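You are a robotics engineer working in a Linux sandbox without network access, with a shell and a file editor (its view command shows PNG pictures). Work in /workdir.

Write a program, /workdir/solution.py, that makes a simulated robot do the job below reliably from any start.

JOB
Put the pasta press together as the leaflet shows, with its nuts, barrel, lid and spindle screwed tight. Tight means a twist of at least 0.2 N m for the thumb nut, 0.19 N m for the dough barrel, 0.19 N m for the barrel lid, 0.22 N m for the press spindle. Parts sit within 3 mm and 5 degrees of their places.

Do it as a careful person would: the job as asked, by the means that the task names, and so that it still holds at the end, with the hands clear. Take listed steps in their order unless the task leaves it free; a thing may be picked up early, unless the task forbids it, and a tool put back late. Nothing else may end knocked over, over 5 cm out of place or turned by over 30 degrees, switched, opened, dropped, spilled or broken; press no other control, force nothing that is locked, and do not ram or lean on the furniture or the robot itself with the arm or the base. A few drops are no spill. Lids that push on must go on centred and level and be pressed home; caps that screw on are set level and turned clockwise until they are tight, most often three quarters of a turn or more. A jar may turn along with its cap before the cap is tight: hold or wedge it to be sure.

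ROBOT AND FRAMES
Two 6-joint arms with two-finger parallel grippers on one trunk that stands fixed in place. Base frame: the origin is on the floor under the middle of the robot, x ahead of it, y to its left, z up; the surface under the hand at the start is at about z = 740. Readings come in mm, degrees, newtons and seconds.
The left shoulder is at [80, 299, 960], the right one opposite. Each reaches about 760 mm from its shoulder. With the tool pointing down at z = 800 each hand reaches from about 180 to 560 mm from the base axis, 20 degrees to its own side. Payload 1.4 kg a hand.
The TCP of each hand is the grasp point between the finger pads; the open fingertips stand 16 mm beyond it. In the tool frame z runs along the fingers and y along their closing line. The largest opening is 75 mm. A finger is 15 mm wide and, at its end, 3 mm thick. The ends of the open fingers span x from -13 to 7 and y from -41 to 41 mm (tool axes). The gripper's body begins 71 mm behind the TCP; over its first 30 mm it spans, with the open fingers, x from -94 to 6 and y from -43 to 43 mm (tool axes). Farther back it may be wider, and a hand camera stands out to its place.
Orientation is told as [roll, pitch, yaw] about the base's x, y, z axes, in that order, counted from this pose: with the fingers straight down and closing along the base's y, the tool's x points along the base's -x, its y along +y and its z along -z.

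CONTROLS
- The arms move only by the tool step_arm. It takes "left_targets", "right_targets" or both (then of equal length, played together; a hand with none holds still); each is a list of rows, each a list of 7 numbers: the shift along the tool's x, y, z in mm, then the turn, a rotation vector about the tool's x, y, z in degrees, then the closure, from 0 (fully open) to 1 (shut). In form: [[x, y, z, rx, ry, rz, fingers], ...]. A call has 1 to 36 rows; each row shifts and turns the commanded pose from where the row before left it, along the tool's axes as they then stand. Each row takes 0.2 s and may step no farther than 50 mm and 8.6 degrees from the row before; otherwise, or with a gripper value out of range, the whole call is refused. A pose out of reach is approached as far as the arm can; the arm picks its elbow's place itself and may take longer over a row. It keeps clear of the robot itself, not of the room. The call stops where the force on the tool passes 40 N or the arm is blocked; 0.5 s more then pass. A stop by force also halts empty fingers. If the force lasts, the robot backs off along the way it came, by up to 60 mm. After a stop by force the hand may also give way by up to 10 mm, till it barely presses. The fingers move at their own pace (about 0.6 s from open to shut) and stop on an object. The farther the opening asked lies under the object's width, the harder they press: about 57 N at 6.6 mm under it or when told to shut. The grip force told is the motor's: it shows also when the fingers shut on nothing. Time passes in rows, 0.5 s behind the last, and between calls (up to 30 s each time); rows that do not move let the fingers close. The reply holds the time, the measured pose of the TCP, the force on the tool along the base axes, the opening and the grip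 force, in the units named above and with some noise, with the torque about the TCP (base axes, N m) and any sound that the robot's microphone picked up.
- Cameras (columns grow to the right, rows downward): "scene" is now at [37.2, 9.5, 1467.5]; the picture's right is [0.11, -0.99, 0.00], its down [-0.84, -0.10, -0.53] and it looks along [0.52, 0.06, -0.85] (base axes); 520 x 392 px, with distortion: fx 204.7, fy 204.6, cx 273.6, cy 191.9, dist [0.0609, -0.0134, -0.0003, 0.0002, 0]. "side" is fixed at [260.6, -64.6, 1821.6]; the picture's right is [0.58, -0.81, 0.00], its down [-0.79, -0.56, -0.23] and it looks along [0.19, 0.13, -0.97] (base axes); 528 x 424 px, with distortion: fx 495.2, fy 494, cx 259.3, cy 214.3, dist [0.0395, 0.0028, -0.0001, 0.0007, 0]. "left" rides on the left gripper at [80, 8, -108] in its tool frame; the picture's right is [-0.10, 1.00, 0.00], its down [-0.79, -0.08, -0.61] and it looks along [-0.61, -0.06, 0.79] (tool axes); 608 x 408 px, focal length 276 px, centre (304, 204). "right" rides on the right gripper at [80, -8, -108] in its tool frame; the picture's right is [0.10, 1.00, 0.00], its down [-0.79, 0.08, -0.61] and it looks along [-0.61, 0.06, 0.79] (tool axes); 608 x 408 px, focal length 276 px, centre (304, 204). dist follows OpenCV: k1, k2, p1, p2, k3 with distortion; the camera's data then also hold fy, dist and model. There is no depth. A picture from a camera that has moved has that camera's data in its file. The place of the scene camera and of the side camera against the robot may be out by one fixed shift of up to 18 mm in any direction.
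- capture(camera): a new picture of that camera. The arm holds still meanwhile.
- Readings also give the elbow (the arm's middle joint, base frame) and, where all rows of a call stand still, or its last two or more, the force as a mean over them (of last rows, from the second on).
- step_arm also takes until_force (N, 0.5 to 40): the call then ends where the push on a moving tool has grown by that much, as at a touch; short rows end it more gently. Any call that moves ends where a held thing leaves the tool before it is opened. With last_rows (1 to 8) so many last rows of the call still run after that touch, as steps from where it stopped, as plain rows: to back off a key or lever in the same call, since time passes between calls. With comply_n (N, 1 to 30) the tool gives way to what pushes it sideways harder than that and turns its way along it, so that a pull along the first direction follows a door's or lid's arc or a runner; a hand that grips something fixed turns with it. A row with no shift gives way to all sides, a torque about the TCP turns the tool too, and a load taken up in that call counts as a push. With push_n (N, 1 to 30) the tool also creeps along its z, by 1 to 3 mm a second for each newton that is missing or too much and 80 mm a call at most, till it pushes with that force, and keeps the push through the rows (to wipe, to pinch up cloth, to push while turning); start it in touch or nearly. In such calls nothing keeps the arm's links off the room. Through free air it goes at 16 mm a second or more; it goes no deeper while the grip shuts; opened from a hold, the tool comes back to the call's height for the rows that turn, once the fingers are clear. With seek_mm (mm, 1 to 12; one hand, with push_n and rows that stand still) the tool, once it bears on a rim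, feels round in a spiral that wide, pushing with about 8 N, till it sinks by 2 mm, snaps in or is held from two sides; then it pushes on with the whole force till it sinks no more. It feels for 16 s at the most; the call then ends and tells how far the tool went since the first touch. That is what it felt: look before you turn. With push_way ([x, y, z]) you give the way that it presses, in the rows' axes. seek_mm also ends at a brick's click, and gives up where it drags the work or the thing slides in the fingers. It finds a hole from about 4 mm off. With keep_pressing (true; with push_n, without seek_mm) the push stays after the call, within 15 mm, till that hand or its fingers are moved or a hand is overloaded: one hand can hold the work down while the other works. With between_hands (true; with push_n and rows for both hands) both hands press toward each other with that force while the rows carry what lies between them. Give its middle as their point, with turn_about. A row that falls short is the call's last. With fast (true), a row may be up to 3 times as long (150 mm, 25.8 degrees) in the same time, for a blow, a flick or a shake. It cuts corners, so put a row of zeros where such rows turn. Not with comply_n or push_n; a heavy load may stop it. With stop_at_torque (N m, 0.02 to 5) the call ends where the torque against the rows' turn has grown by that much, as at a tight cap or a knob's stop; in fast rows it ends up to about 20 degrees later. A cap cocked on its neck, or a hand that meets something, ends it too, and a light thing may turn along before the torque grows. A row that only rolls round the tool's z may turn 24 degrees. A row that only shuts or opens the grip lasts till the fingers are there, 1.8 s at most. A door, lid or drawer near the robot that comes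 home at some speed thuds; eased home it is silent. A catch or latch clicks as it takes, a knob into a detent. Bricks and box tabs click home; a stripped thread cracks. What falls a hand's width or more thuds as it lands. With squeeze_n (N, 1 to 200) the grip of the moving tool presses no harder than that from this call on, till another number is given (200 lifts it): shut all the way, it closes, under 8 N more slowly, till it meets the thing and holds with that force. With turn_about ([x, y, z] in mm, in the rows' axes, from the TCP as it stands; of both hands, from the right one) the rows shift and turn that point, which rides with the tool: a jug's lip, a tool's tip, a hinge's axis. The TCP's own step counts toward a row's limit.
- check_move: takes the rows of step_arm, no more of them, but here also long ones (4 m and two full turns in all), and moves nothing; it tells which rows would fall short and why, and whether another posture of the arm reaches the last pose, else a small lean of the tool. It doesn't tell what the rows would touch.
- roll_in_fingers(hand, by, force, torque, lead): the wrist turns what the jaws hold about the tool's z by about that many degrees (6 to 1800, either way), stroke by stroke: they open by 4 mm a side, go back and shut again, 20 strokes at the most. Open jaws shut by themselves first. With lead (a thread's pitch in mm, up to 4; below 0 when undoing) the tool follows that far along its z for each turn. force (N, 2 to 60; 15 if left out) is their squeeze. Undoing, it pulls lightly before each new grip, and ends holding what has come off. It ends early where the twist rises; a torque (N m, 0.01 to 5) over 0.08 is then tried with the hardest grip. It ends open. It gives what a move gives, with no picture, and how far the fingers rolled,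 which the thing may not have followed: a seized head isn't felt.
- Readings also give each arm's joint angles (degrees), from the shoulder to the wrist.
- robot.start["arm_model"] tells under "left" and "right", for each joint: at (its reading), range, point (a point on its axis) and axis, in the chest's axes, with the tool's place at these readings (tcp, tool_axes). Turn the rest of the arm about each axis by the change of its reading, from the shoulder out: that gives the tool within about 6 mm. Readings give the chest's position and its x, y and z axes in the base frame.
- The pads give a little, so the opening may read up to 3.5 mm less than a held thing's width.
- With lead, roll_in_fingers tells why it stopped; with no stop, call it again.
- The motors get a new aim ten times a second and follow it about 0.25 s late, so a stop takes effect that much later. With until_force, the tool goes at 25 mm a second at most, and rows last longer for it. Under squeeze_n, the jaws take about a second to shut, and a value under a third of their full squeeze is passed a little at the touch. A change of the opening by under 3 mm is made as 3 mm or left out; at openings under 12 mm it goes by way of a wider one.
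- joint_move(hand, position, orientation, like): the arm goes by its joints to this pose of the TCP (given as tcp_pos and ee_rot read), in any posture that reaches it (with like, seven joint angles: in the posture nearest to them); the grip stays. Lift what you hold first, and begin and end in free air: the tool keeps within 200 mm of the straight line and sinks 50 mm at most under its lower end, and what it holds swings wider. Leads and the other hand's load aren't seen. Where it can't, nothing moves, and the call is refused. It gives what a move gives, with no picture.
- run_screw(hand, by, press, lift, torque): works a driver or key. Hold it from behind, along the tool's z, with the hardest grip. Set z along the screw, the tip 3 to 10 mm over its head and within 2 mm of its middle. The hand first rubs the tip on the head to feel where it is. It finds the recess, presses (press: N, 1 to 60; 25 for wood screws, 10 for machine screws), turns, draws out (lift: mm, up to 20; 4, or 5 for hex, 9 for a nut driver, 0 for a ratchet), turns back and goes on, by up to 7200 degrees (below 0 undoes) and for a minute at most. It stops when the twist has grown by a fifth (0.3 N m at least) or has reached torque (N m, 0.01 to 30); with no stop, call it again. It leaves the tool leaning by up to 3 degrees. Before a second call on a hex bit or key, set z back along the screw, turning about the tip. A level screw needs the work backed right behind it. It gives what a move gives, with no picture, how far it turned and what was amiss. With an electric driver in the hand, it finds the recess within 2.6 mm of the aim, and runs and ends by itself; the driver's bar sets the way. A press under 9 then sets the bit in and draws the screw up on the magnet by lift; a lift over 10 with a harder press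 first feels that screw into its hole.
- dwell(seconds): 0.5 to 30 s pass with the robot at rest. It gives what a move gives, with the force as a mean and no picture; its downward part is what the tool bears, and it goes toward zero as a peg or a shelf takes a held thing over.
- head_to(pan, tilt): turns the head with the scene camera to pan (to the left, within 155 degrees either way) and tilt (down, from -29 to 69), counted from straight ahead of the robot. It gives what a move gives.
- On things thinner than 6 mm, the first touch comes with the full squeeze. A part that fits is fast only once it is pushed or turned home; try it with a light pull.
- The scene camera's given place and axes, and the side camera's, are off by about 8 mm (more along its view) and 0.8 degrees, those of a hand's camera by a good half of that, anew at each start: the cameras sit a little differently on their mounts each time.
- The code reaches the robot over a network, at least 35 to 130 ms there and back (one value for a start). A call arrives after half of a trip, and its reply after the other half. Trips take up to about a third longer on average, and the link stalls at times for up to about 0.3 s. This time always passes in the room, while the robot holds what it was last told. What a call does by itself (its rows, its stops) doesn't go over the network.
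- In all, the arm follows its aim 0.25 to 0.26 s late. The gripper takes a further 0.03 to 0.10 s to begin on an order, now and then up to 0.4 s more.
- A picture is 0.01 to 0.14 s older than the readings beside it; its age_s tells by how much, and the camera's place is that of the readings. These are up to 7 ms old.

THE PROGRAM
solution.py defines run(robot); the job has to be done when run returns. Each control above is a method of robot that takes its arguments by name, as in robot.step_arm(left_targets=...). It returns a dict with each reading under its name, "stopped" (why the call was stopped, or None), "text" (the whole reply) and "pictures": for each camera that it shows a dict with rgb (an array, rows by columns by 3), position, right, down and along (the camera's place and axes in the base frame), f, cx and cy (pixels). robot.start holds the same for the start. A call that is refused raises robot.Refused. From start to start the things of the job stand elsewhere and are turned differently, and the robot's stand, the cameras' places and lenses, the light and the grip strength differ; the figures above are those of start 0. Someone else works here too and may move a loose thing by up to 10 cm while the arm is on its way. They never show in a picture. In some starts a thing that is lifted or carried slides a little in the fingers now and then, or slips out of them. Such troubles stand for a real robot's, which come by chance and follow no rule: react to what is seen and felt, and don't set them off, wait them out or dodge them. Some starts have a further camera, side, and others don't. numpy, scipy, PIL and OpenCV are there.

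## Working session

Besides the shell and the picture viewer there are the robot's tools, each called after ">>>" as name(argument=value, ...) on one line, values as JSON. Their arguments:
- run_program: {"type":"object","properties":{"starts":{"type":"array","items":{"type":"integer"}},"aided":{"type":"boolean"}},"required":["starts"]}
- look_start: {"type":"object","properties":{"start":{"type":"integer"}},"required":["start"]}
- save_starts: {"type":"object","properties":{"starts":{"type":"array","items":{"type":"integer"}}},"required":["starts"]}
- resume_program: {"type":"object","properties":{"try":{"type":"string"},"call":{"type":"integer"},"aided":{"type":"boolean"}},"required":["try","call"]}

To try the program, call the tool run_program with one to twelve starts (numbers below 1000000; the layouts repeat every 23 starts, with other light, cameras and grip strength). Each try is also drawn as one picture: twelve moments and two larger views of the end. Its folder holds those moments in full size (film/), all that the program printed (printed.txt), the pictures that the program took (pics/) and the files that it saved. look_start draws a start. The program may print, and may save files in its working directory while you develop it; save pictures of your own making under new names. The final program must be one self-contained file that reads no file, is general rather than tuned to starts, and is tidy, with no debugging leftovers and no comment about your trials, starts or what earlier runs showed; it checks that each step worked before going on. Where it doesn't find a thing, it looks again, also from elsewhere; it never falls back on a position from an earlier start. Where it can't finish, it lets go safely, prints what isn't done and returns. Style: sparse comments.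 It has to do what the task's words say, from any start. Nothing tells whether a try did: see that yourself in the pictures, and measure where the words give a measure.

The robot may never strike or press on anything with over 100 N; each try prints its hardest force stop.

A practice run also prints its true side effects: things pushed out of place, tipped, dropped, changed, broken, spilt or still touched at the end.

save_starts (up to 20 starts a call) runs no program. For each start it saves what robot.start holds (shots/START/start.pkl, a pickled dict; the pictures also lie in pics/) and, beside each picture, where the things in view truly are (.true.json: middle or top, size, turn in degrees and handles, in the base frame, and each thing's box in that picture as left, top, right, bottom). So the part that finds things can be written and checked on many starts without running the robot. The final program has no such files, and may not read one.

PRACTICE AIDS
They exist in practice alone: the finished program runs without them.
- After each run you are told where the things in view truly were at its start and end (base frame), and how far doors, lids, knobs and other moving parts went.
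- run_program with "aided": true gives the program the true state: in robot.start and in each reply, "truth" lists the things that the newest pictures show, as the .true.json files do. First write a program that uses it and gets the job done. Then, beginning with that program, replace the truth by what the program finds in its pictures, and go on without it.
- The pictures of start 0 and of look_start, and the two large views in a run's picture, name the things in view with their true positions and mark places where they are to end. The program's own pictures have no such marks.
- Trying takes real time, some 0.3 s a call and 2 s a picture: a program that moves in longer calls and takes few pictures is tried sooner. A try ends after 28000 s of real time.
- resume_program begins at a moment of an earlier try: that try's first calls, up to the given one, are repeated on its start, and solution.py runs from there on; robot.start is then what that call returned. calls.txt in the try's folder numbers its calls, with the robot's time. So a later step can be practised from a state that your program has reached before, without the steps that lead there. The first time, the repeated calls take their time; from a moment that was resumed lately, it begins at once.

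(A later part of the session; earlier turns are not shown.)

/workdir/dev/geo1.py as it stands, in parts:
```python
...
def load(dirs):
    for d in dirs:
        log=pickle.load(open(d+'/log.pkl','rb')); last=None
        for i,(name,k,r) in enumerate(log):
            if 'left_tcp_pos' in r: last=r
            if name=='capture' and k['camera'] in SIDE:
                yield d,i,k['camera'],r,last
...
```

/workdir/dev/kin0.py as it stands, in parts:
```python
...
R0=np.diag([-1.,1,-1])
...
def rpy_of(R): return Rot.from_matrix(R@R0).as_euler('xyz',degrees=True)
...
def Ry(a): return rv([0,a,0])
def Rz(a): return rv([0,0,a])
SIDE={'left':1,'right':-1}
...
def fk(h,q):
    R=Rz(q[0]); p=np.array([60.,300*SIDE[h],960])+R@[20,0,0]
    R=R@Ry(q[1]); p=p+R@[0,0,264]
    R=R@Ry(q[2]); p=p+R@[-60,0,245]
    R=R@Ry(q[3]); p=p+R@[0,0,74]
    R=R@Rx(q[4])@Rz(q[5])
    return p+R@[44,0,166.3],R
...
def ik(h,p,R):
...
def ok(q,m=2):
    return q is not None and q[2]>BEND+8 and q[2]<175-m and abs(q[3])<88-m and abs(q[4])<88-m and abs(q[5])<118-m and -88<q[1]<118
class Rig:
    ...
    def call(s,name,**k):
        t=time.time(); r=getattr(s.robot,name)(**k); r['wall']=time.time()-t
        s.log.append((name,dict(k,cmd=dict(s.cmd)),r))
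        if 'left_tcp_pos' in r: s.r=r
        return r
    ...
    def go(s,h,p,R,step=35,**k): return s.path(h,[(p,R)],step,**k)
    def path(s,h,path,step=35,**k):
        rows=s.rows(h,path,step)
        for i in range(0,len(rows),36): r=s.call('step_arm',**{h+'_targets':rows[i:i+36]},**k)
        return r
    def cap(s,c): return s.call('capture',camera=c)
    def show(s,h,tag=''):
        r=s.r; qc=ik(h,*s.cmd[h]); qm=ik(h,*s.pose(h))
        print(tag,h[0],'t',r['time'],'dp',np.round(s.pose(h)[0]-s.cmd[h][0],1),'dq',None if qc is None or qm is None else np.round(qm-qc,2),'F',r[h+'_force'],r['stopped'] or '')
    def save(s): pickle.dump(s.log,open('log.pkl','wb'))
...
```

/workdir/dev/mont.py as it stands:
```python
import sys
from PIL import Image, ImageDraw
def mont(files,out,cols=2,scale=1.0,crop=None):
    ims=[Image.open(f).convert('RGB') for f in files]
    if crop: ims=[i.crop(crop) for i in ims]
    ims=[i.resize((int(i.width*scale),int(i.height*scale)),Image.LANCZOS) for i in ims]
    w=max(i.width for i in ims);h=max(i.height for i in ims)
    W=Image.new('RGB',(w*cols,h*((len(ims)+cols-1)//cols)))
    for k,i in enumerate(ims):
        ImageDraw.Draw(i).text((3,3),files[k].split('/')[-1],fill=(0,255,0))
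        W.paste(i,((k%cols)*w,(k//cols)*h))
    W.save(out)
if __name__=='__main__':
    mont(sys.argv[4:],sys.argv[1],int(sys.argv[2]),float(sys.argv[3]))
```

View /tmp/a.png

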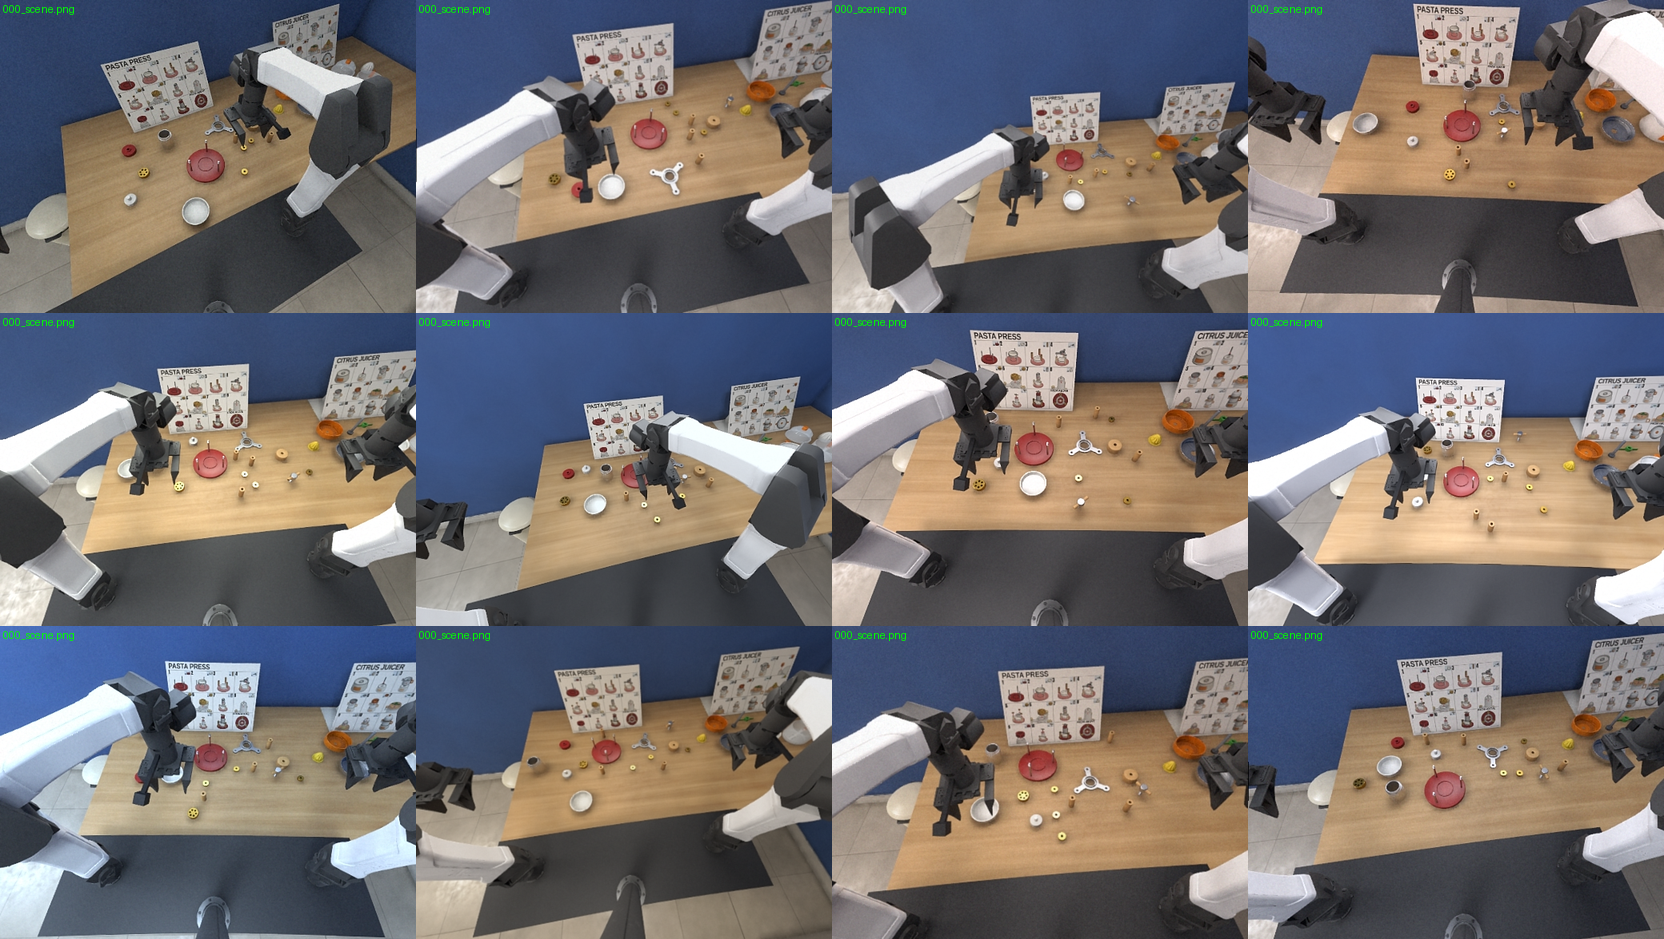

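```bash
cd /workdir; python3 dev/mont.py /tmp/a.png 3 1 runs/006_start13/pics/{002,007,012,017,022,027,032,037}_left.png runs/006_start13/pics/{041,046,051,054}_right.png
```

```text
(no output)
```

View /tmp/a.png

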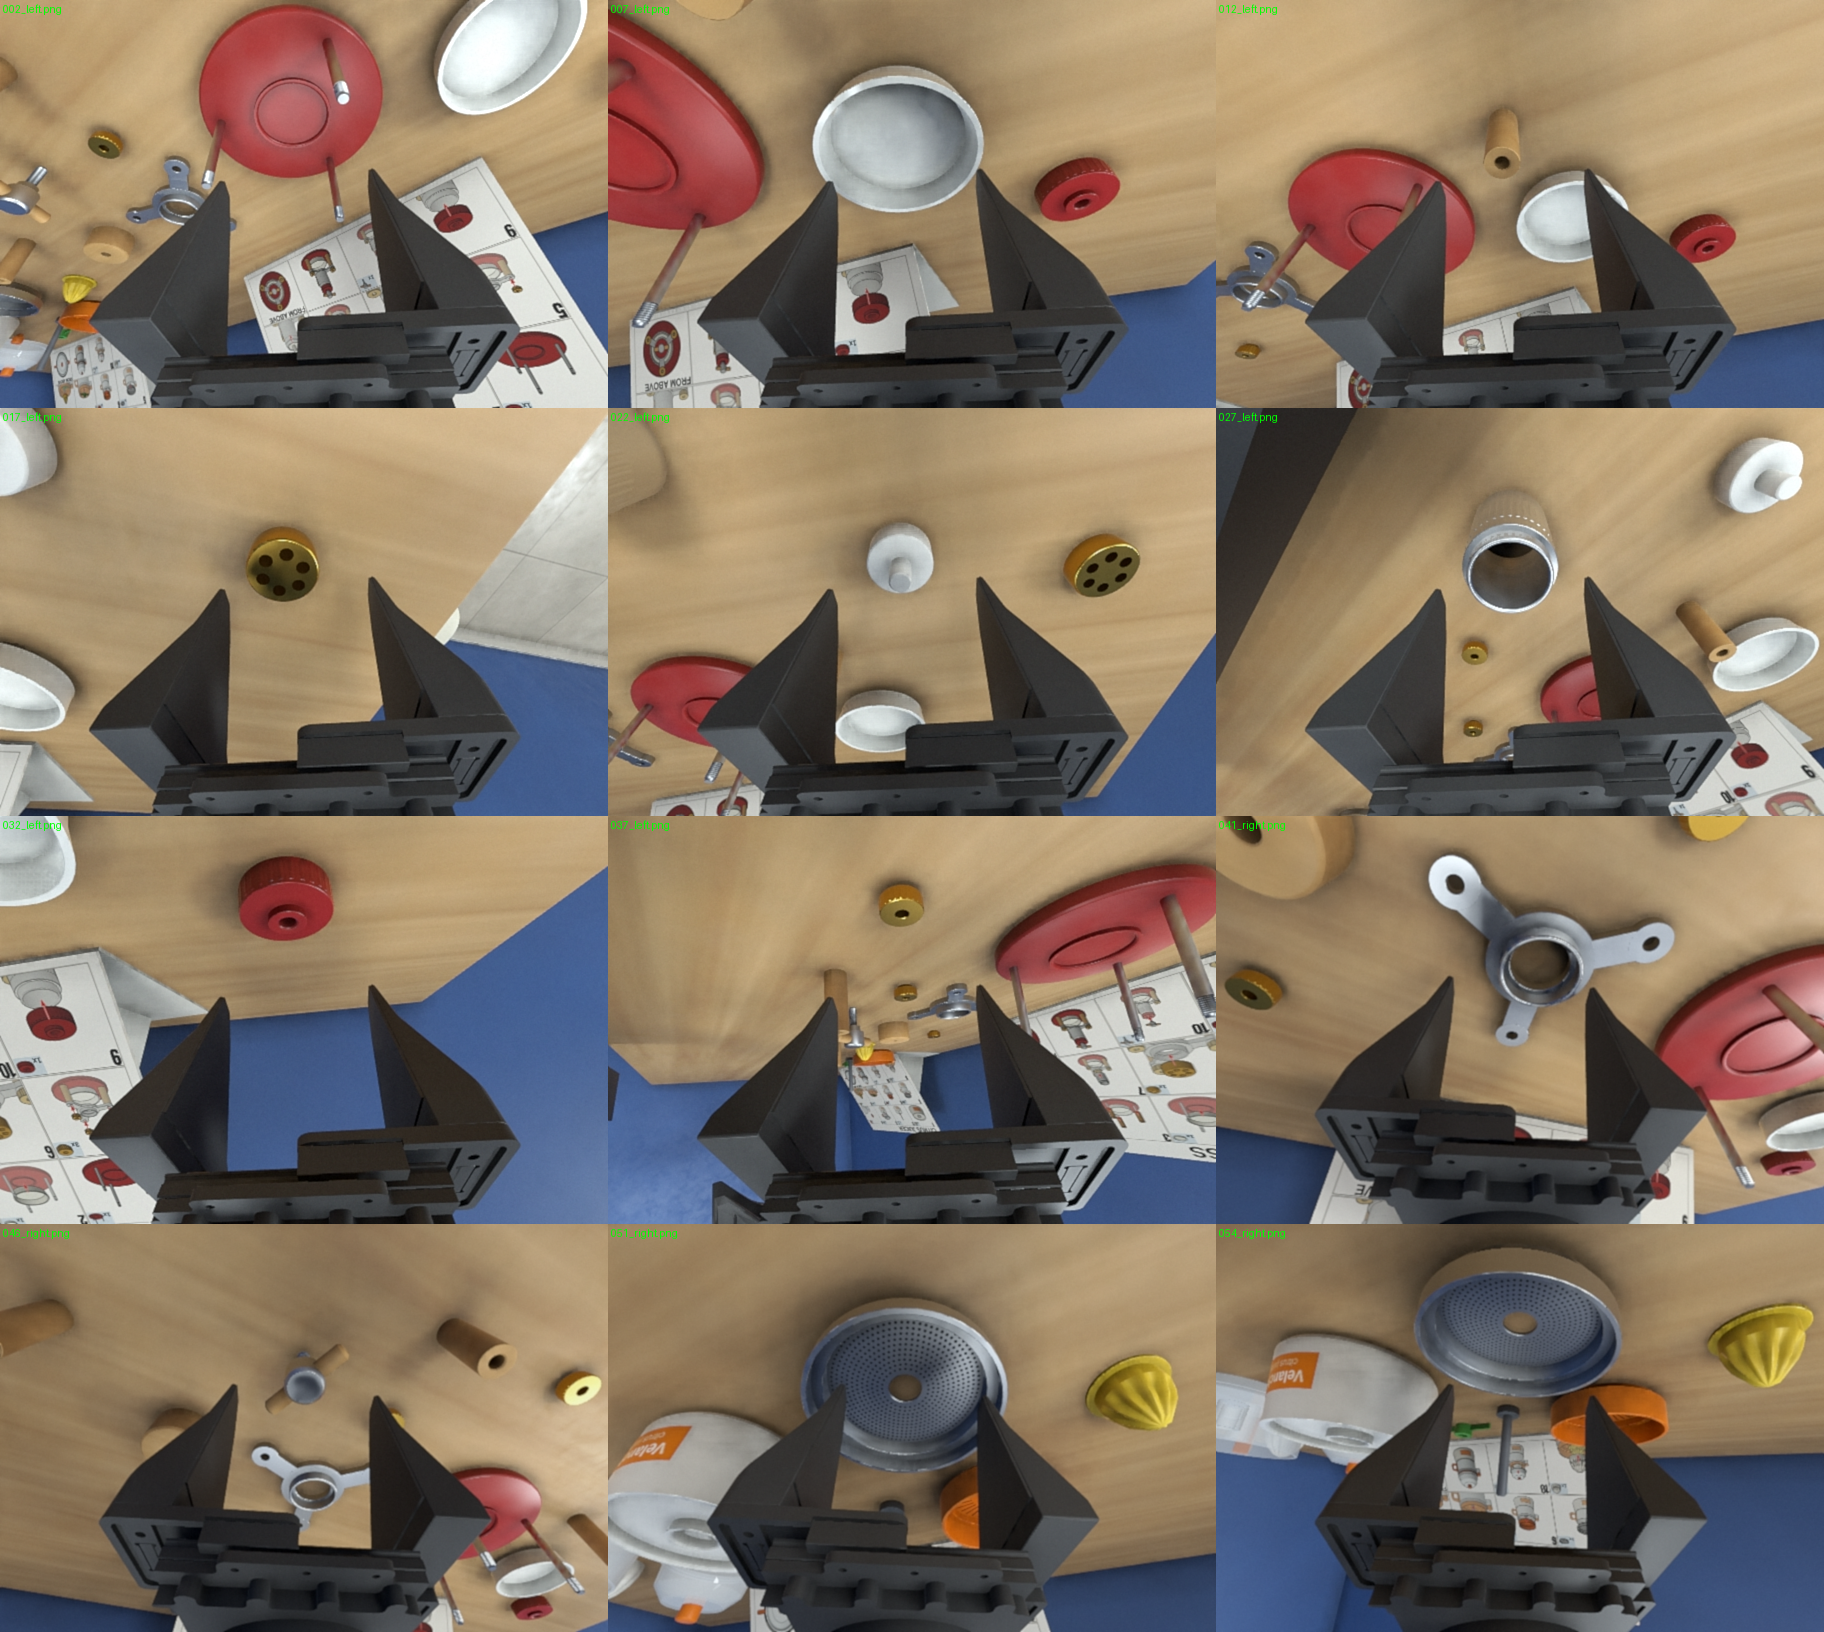

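```bash
cd /workdir; cat dev/exp/e4.py; sed -n 1,30p dev/exp/e3.py; cat runs/007_start0/calls.txt | head -5; ls runs/007_start0 runs/007_start0/pics
```

```text
import sys
DEL=np.array([.45,1.4,1.25,1.5,.85,1.6]); BIAS=np.array([0,.35,0,.15,0,0])
def jrows(g,h,cs,**k): return g.path(h,[fk(h,c) for c in cs],step=50,**k)
def meas(g,h): return ik(h,*g.pose(h))
def err(g,h,qt): return g.pose(h)[0]-fk(h,qt)[0]
def ffmove(g,h,qt,n=4):
    q0=meas(g,h); s=np.sign(qt-q0)*(abs(qt-q0)>.08)
    jrows(g,h,[q0+(qt-q0)*t+s*DEL-BIAS for t in np.linspace(0,1,n+1)[1:]]); return s
def run(robot):
    sys.stdout=open('out.txt','w')
    g=Rig(robot); rng=np.random.default_rng(3)
    for h in SIDE:
        s_=SIDE[h]; az=-s_*48
        g.go(h,[320,s_*40,930],Rz(az)@R0)
        for trial in range(8 if h=='left' else 4):
            qt=ik(h,np.array([320,s_*20,890])+rng.uniform(-25,25,3),Rz(az+rng.uniform(-60,60))@R0)
            m='ABCD'[trial%4]; s=ffmove(g,h,qt); E=[err(g,h,qt)]; Q=[meas(g,h)-qt]
            off=np.zeros(6)
            for it in range(4):
                q=meas(g,h); c=ik(h,*g.cmd[h]); e=qt-q
                if m=='A':
                    s2=np.sign(e)*(abs(e)>.06); c2=np.where(s2==0,c,np.where(s2==s,c+e,qt+s2*DEL-BIAS)); s=np.where(s2==0,s,s2); jrows(g,h,[c2])
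                elif m=='B':
                    s=np.where(s==0,1,s); c2=c+e; jrows(g,h,[c2-s*(2*DEL+.8),c2-s*(2*DEL+.8),c2-s*.6,c2-s*.2,c2])
                elif m=='C':
                    if it: off+=e
                    c2=qt-BIAS+off; jrows(g,h,[c2+DEL*a*np.array([1,1,-1,1,1,1]) for a in (1.6,-1.45,1.3,-1.15,1,-.85,.7,0)])
                else:
                    p,R=fk(h,q); J=np.array([(fk(h,q+np.eye(6)[i]*.1)[0]-p)*10 for i in (3,4)]).T
                    d=np.linalg.lstsq(J[:2],(fk(h,qt)[0]-p)[:2],rcond=None)[0]; e=np.r_[0,0,0,d,0]
                    s2=np.sign(e)*(abs(e)>.04); c2=np.where(s2==0,c,np.where(s2==s,c+e,q+e+s2*DEL*.85-BIAS)); s=np.where(s2==0,s,s2); c2[[0,1,2,5]]=(q-BIAS)[[0,1,2,5]]; jrows(g,h,[c2])
                E.append(err(g,h,qt)); Q.append(meas(g,h)-qt)
            print(h[0],m,' '.join(str(e.round(1)) for e in E)); print('      ',' '.join(str(e.round(1)) for e in Q[:3]))
        g.go(h,[300,s_*400,950],R0)
    # touch the table
    h='left'; T=robot.start['truth']
    spot=max(([x,y] for x in range(280,420,10) for y in range(100,380,10)),key=lambda c:min(np.hypot(t['centre'][0]-c[0],t['centre'][1]-c[1])-t['size'][0]/2 for t in T))
    g.g[h]=.9; g.go(h,[*spot,900],R0); g.go(h,[*spot,785],R0); g.show(h,'above')
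    def probe():
        p,R=g.pose(h); before=p.copy()
        g.call('step_arm',**{h+'_targets':[[0,0,-10,0,0,0,.9]]*3}); g.cmd[h]=(p-R[:,2]*30,R); g.show(h,'  up30 from measured')
        q=ik(h,*g.cmd[h]); jrows(g,h,[q+DEL*a*np.array([1,1,-1,1,1,1]) for a in (1.6,-1.45,1.3,-1.15,1,-.85,.7,0)]); g.show(h,'  dithered')
        q=meas(g,h); g.cmd[h]=fk(h,q-BIAS); g.go(h,[*spot,785],R0); g.show(h,'above')
    for i in range(12):
        g.go(h,[*spot,780-5*i],R0); g.show(h,f'plain {780-5*i}')
    g.go(h,[*spot,785],R0); g.show(h,'above')
    r=g.go(h,[*spot,725],R0,step=3,until_force=6); g.show(h,'until6'); print(r['text'].split('time')[0],g.pose(h)[0]); probe()
    r=g.call('step_arm',**{h+'_targets':[[0,0,0,0,0,0,.9]]*15},push_n=8); g.show(h,'push8'); print(r['text'].split('time')[0],g.pose(h)[0]); probe()
    g.g[h]=0; g.go(h,[*spot,900],R0)
    # lift the base by a rod
    b=[t for t in T if 'base' in t['name']][0]; c=np.array(b['centre'][:2])
    rods=[c+66*np.array([np.cos(a),np.sin(a)]) for a in np.radians(b['yaw']+90+120*np.arange(3))]
    rod=min(rods,key=lambda r:np.hypot(*(r-[60,300]))); az=np.degrees(np.arctan2(rod[1]-300,rod[0]-60)); R=Rz(az)@Ry(-20)@R0
    g.g[h]=.4; g.go(h,[*rod,880]-R[:,2]*0,R); ffmove(g,h,ik(h,[*rod,860],R)); ffmove(g,h,ik(h,[*rod,815],R)); g.show(h,'at rod'); g.cap(h)
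    def tb(): print('   base',[t for t in g.cap(h)['truth'] if 'base' in t['name']], g.r[h+'_finger_gap'],g.r[h+'_gripper_force'],g.pose(h)[0])
    g.g[h]=1; g.go(h,*g.cmd[h]); g.go(h,*g.cmd[h]); g.show(h,'grip'); tb()
    for i in range(4):
        g.go(h,g.cmd[h][0]+[0,0,15],g.cmd[h][1]); g.call('dwell',seconds=1); g.show(h,'lift'); tb()
    g.go(h,g.cmd[h][0]+[-20,0,-60],g.cmd[h][1],step=10); g.show(h,'down'); tb()
    g.go(h,g.cmd[h][0]+[-70,0,0],g.cmd[h][1],step=10); g.show(h,'drag'); tb()
    g.g[h]=.4; g.go(h,*g.cmd[h]); g.go(h,g.cmd[h][0]+[-30,20,100],g.cmd[h][1]); tb()
    g.save(); sys.stdout.flush()
def dith(g,h,p,R):
    q=ik(h,p,R); path=[fk(h,q+2.6*(1-i/6)*(-1)**i*np.array([.4,1,-1,1,.6,1])) for i in range(6)]+[(p,R)]
    g.path(h,path,step=50)
def travel(g,h,p,R,zs=900):
    p0,Ra=g.cmd[h]
    def up(p,R):
        for dz in np.arange(max(0,zs-p[2]),-1,-10):
            for back in (0,20,40,60,80):
                az=np.arctan2(p[1]-300*SIDE[h],p[0]-60)
                c=p+[-back*np.cos(az),-back*np.sin(az),dz]
                if ok(ik(h,c,R)): return c
        return p
    a=up(p0,Ra); b=up(p,R); qa=ik(h,a,Ra); qb=ik(h,b,R)
    g.path(h,[(a,Ra)]+[fk(h,qa+(qb-qa)*t) for t in np.linspace(0,1,5)[1:]]+[(p,R)])
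def run(robot):
    g=Rig(robot); T=robot.start['truth']
    seen=set()
    for h in SIDE:
        s=SIDE[h]
        for t in T:
            c=np.array(t['centre']); top=t['foot_top_z'][1]
            if (c[1]>0)!=(s>0) or 'cone' in t['name']: continue
            if t['name'] in seen: continue
            az=np.degrees(np.arctan2(c[1]-s*300,c[0]-60))
            n=0
            for tilts in ((0,10,20),(38,45)):
              for tilt in tilts:
                R=Rz(az)@Ry(-tilt)@R0
                back=60 if 'base' in t['name'] else 25
                p=np.array([c[0],c[1],top])-R[:,2]*back
1 2.2 s step_arm
2 3.5 s step_arm
3 4.4 s step_arm
4 5.2 s step_arm
5 5.9 s step_arm
runs/007_start0:
calls.txt
film
film.png
log.pkl
out.txt
pics
printed.txt
solution.py

runs/007_start0/pics:
000_left.json
000_left.png
000_right.json
000_right.png
000_scene.json
000_scene.png
000_side.json
000_side.png
114_left.json
114_left.png
117_left.json
117_left.png
120_left.json
120_left.png
124_left.json
124_left.png
127_left.json
127_left.png
130_left.json
130_left.png
133_left.json
133_left.png
135_left.json
135_left.png
138_left.json
138_left.png
```

```bash
cd /workdir; python3 - <<'E'
import pickle,numpy as np,json,glob
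for s in range(0,40,3):
    st=pickle.load(open(f'shots/{s}/start.pkl','rb'))
    print(s,st['left_tcp_pos'],st['left_ee_rot'],st['right_tcp_pos'],st['right_ee_rot'],st['chest position'],list(st['pictures']),st['pictures']['left']['f'],st['pictures']['left']['rgb'].shape,st['pictures']['right']['f'],st['pictures']['left']['cx'],st['pictures']['left']['cy'])
print(st.keys()); print(st['pictures']['left'].keys())
E
```

```text
0 [313.6, 293.6, 988.1] [1.1, -0.7, -0.2] [300.5, -394.6, 985.7] [0.2, 1.4, -0.8] [-0.1, 0.1, 959.8] ['scene', 'right', 'left', 'side'] 275.5 (408, 608, 3) 275.5 304.0 204.0
3 [268.8, 56.5, 991.0] [-0.3, -1.0, -0.8] [239.7, -494.2, 986.7] [-0.1, 0.4, -0.9] [0.0, -0.0, 960.0] ['scene', 'right', 'left', 'side'] 275.5 (408, 608, 3) 275.5 304.0 204.0
6 [273.1, 443.4, 985.6] [0.3, 1.5, 0.9] [303.5, -150.9, 994.3] [0.7, -1.9, 0.5] [-0.1, 0.1, 960.0] ['scene', 'right', 'left', 'side'] 275.5 (408, 608, 3) 275.5 304.0 204.0
9 [247.5, 114.8, 1026.0] [-1.7, -0.2, -0.6] [280.3, -435.3, 985.9] [-0.4, 1.1, -0.9] [-0.1, -0.0, 959.9] ['scene', 'right', 'left', 'side'] 275.5 (408, 608, 3) 275.5 304.0 204.0
12 [269.1, 454.6, 990.0] [0.7, 0.6, 0.7] [253.4, -469.3, 1007.5] [-0.5, 1.1, -0.9] [-0.2, -0.1, 960.0] ['scene', 'right', 'left', 'side'] 275.5 (408, 608, 3) 275.5 304.0 204.0
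15 [313.6, 115.7, 988.9] [-0.7, -0.7, -0.9] [301.6, -139.1, 988.5] [1.3, -0.1, 0.9] [-0.0, -0.1, 959.9] ['scene', 'right', 'left', 'side'] 275.5 (408, 608, 3) 275.5 304.0 204.0
18 [311.0, 117.3, 990.3] [-1.4, -0.4, -0.9] [308.5, -139.3, 995.0] [0.8, -1.8, 0.4] [0.2, -0.0, 959.9] ['scene', 'right', 'left', 'side'] 275.5 (408, 608, 3) 275.5 304.0 204.0
21 [304.6, 135.2, 989.8] [-1.1, -0.2, -0.7] [252.9, -469.6, 986.7] [0.3, 1.4, -0.8] [-0.1, -0.0, 960.0] ['scene', 'right', 'left', 'side'] 275.5 (408, 608, 3) 275.5 304.0 204.0
24 [297.5, 399.9, 986.9] [0.3, 1.8, 0.7] [209.6, -516.3, 1008.2] [-0.4, 0.7, -0.9] [-0.0, -0.0, 960.0] ['scene', 'right', 'left', 'side'] 275.5 (408, 608, 3) 275.5 304.0 204.0
27 [279.7, 433.1, 985.7] [0.5, 1.7, 0.7] [291.8, -160.1, 988.1] [1.2, -0.3, 0.8] [-0.1, -0.2, 960.1] ['scene', 'right', 'left', 'side'] 275.5 (408, 608, 3) 275.5 304.0 204.0
30 [335.6, 212.8, 988.5] [0.5, -0.9, -0.5] [283.5, -431.4, 984.2] [-0.9, 1.2, -1.0] [0.0, 0.1, 960.1] ['scene', 'right', 'left', 'side'] 275.5 (408, 608, 3) 275.5 304.0 204.0
33 [244.8, 479.4, 986.1] [-0.1, 1.3, 0.8] [273.6, -438.5, 986.2] [0.6, 1.4, -0.9] [0.1, -0.0, 960.0] ['scene', 'right', 'left', 'side'] 275.5 (408, 608, 3) 275.5 304.0 204.0
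36 [315.6, 235.5, 988.2] [-1.3, -0.3, -0.6] [285.9, -417.6, 985.8] [0.0, 2.1, -0.7] [-0.1, -0.1, 960.0] ['scene', 'right', 'left', 'side'] 275.5 (408, 608, 3) 275.5 304.0 204.0
39 [268.6, 65.4, 989.3] [0.0, -1.7, -0.8] [304.3, -253.0, 986.9] [0.6, -0.5, 0.3] [-0.0, -0.2, 959.9] ['scene', 'right', 'left', 'side'] 275.5 (408, 608, 3) 275.5 304.0 204.0
dict_keys(['stopped', 'text', 'time', 'left_tcp_pos', 'left_ee_rot', 'left_force', 'left_moment', 'left_finger_gap', 'left_gripper_force', 'left_joint angles', 'left_elbow', 'right_tcp_pos', 'right_ee_rot', 'right_force', 'right_moment', 'right_finger_gap', 'right_gripper_force', 'right_joint angles', 'right_elbow', 'chest position', 'chest axes', 'head pan, tilt', 'pictures', 'arm_model'])
dict_keys(['position', 'right', 'down', 'along', 'f', 'cx', 'cy', 'age_s', 'rgb'])
```

```bash
cd /workdir; cat > dev/exp/e5.py <<'E'
import sys
POSES=[(330,150,1000,-35,0),(280,110,990,-80,0),(270,170,1000,10,0),(290,380,1000,5,0),(400,400,980,-70,12),(440,400,990,15,12),(530,280,990,0,28),(470,110,990,-10,24),(400,120,970,45,10)]
def run(robot):
    sys.stdout=open('out.txt','w')
    g=Rig(robot)
    def jgo(h,p,R):
        qa=ik(h,*g.cmd[h]); qb=ik(h,p,R); assert ok(qb),(p,qb)
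        g.path(h,[fk(h,qa+(qb-qa)*t) for t in np.linspace(0,1,5)[1:]]+[(p,R)],step=48)
    park=lambda h:jgo(h,np.array([230,SIDE[h]*500,1000]),Rz(SIDE[h]*45)@R0)
    park('right')
    for h in SIDE:
        s=SIDE[h]
        for i,(x,y,z,yaw,t) in enumerate(POSES):
            jgo(h,np.array([x,s*y,z]),Rz(s*yaw)@Ry(-t)@R0); g.cap(h)
            if i==3:
                for c in (.4,.7,1,0):
                    g.g[h]=c; g.go(h,*g.cmd[h]); g.go(h,*g.cmd[h])
                    if c: g.cap(h)
        p=np.array([230,s*500,1000.]); R=Rz(s*45)@R0
        r=g.call('joint_move',hand=h,position=list(p),orientation=list(rpy_of(R))); g.cmd[h]=(p,R); g.show(h,'jm'); print(r['text'][:300])
        p=p+[3,0,-10]; r=g.call('joint_move',hand=h,position=list(p),orientation=list(rpy_of(R))); g.cmd[h]=(p,R); g.show(h,'jm'); print(r['text'][:300])
    g.cap('scene')
    g.save(); sys.stdout.flush()
E
cat dev/kin0.py dev/exp/e5.py > solution.py; python3 - <<'E'
import sys; sys.path.insert(0,'/workdir')
from solution import *
for x,y,z,yaw,t in POSES+[(230,500,1000,45,0)]:
    q=ik('left',np.array([x,y,z]),Rz(yaw)@Ry(-t)@R0); print(q,ok(q))
E
```

```text
[-29.8   18.13  78.94  82.93  -0.     5.2 ] True
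[-45.71  11.81  89.25  78.94  -0.    34.29] True
[-25.78   2.09  97.92  79.98  -0.   -35.78] True
[17.02  3.19 96.77 80.04 -0.   12.02] True
[15.03 18.07 82.33 78.55 11.95 84.92] True
[14.75 26.2  69.05 72.75 -0.05 -0.25] True
[-2.66 28.56 68.15 55.32 -1.25 -2.35] True
[-25.81  28.67  66.84  61.3   -6.36 -14.51] True
[-25.86  25.4   74.53  76.75  -9.44 -70.59] True
[48.97  7.58 91.95 80.47 -0.    3.97] True
```

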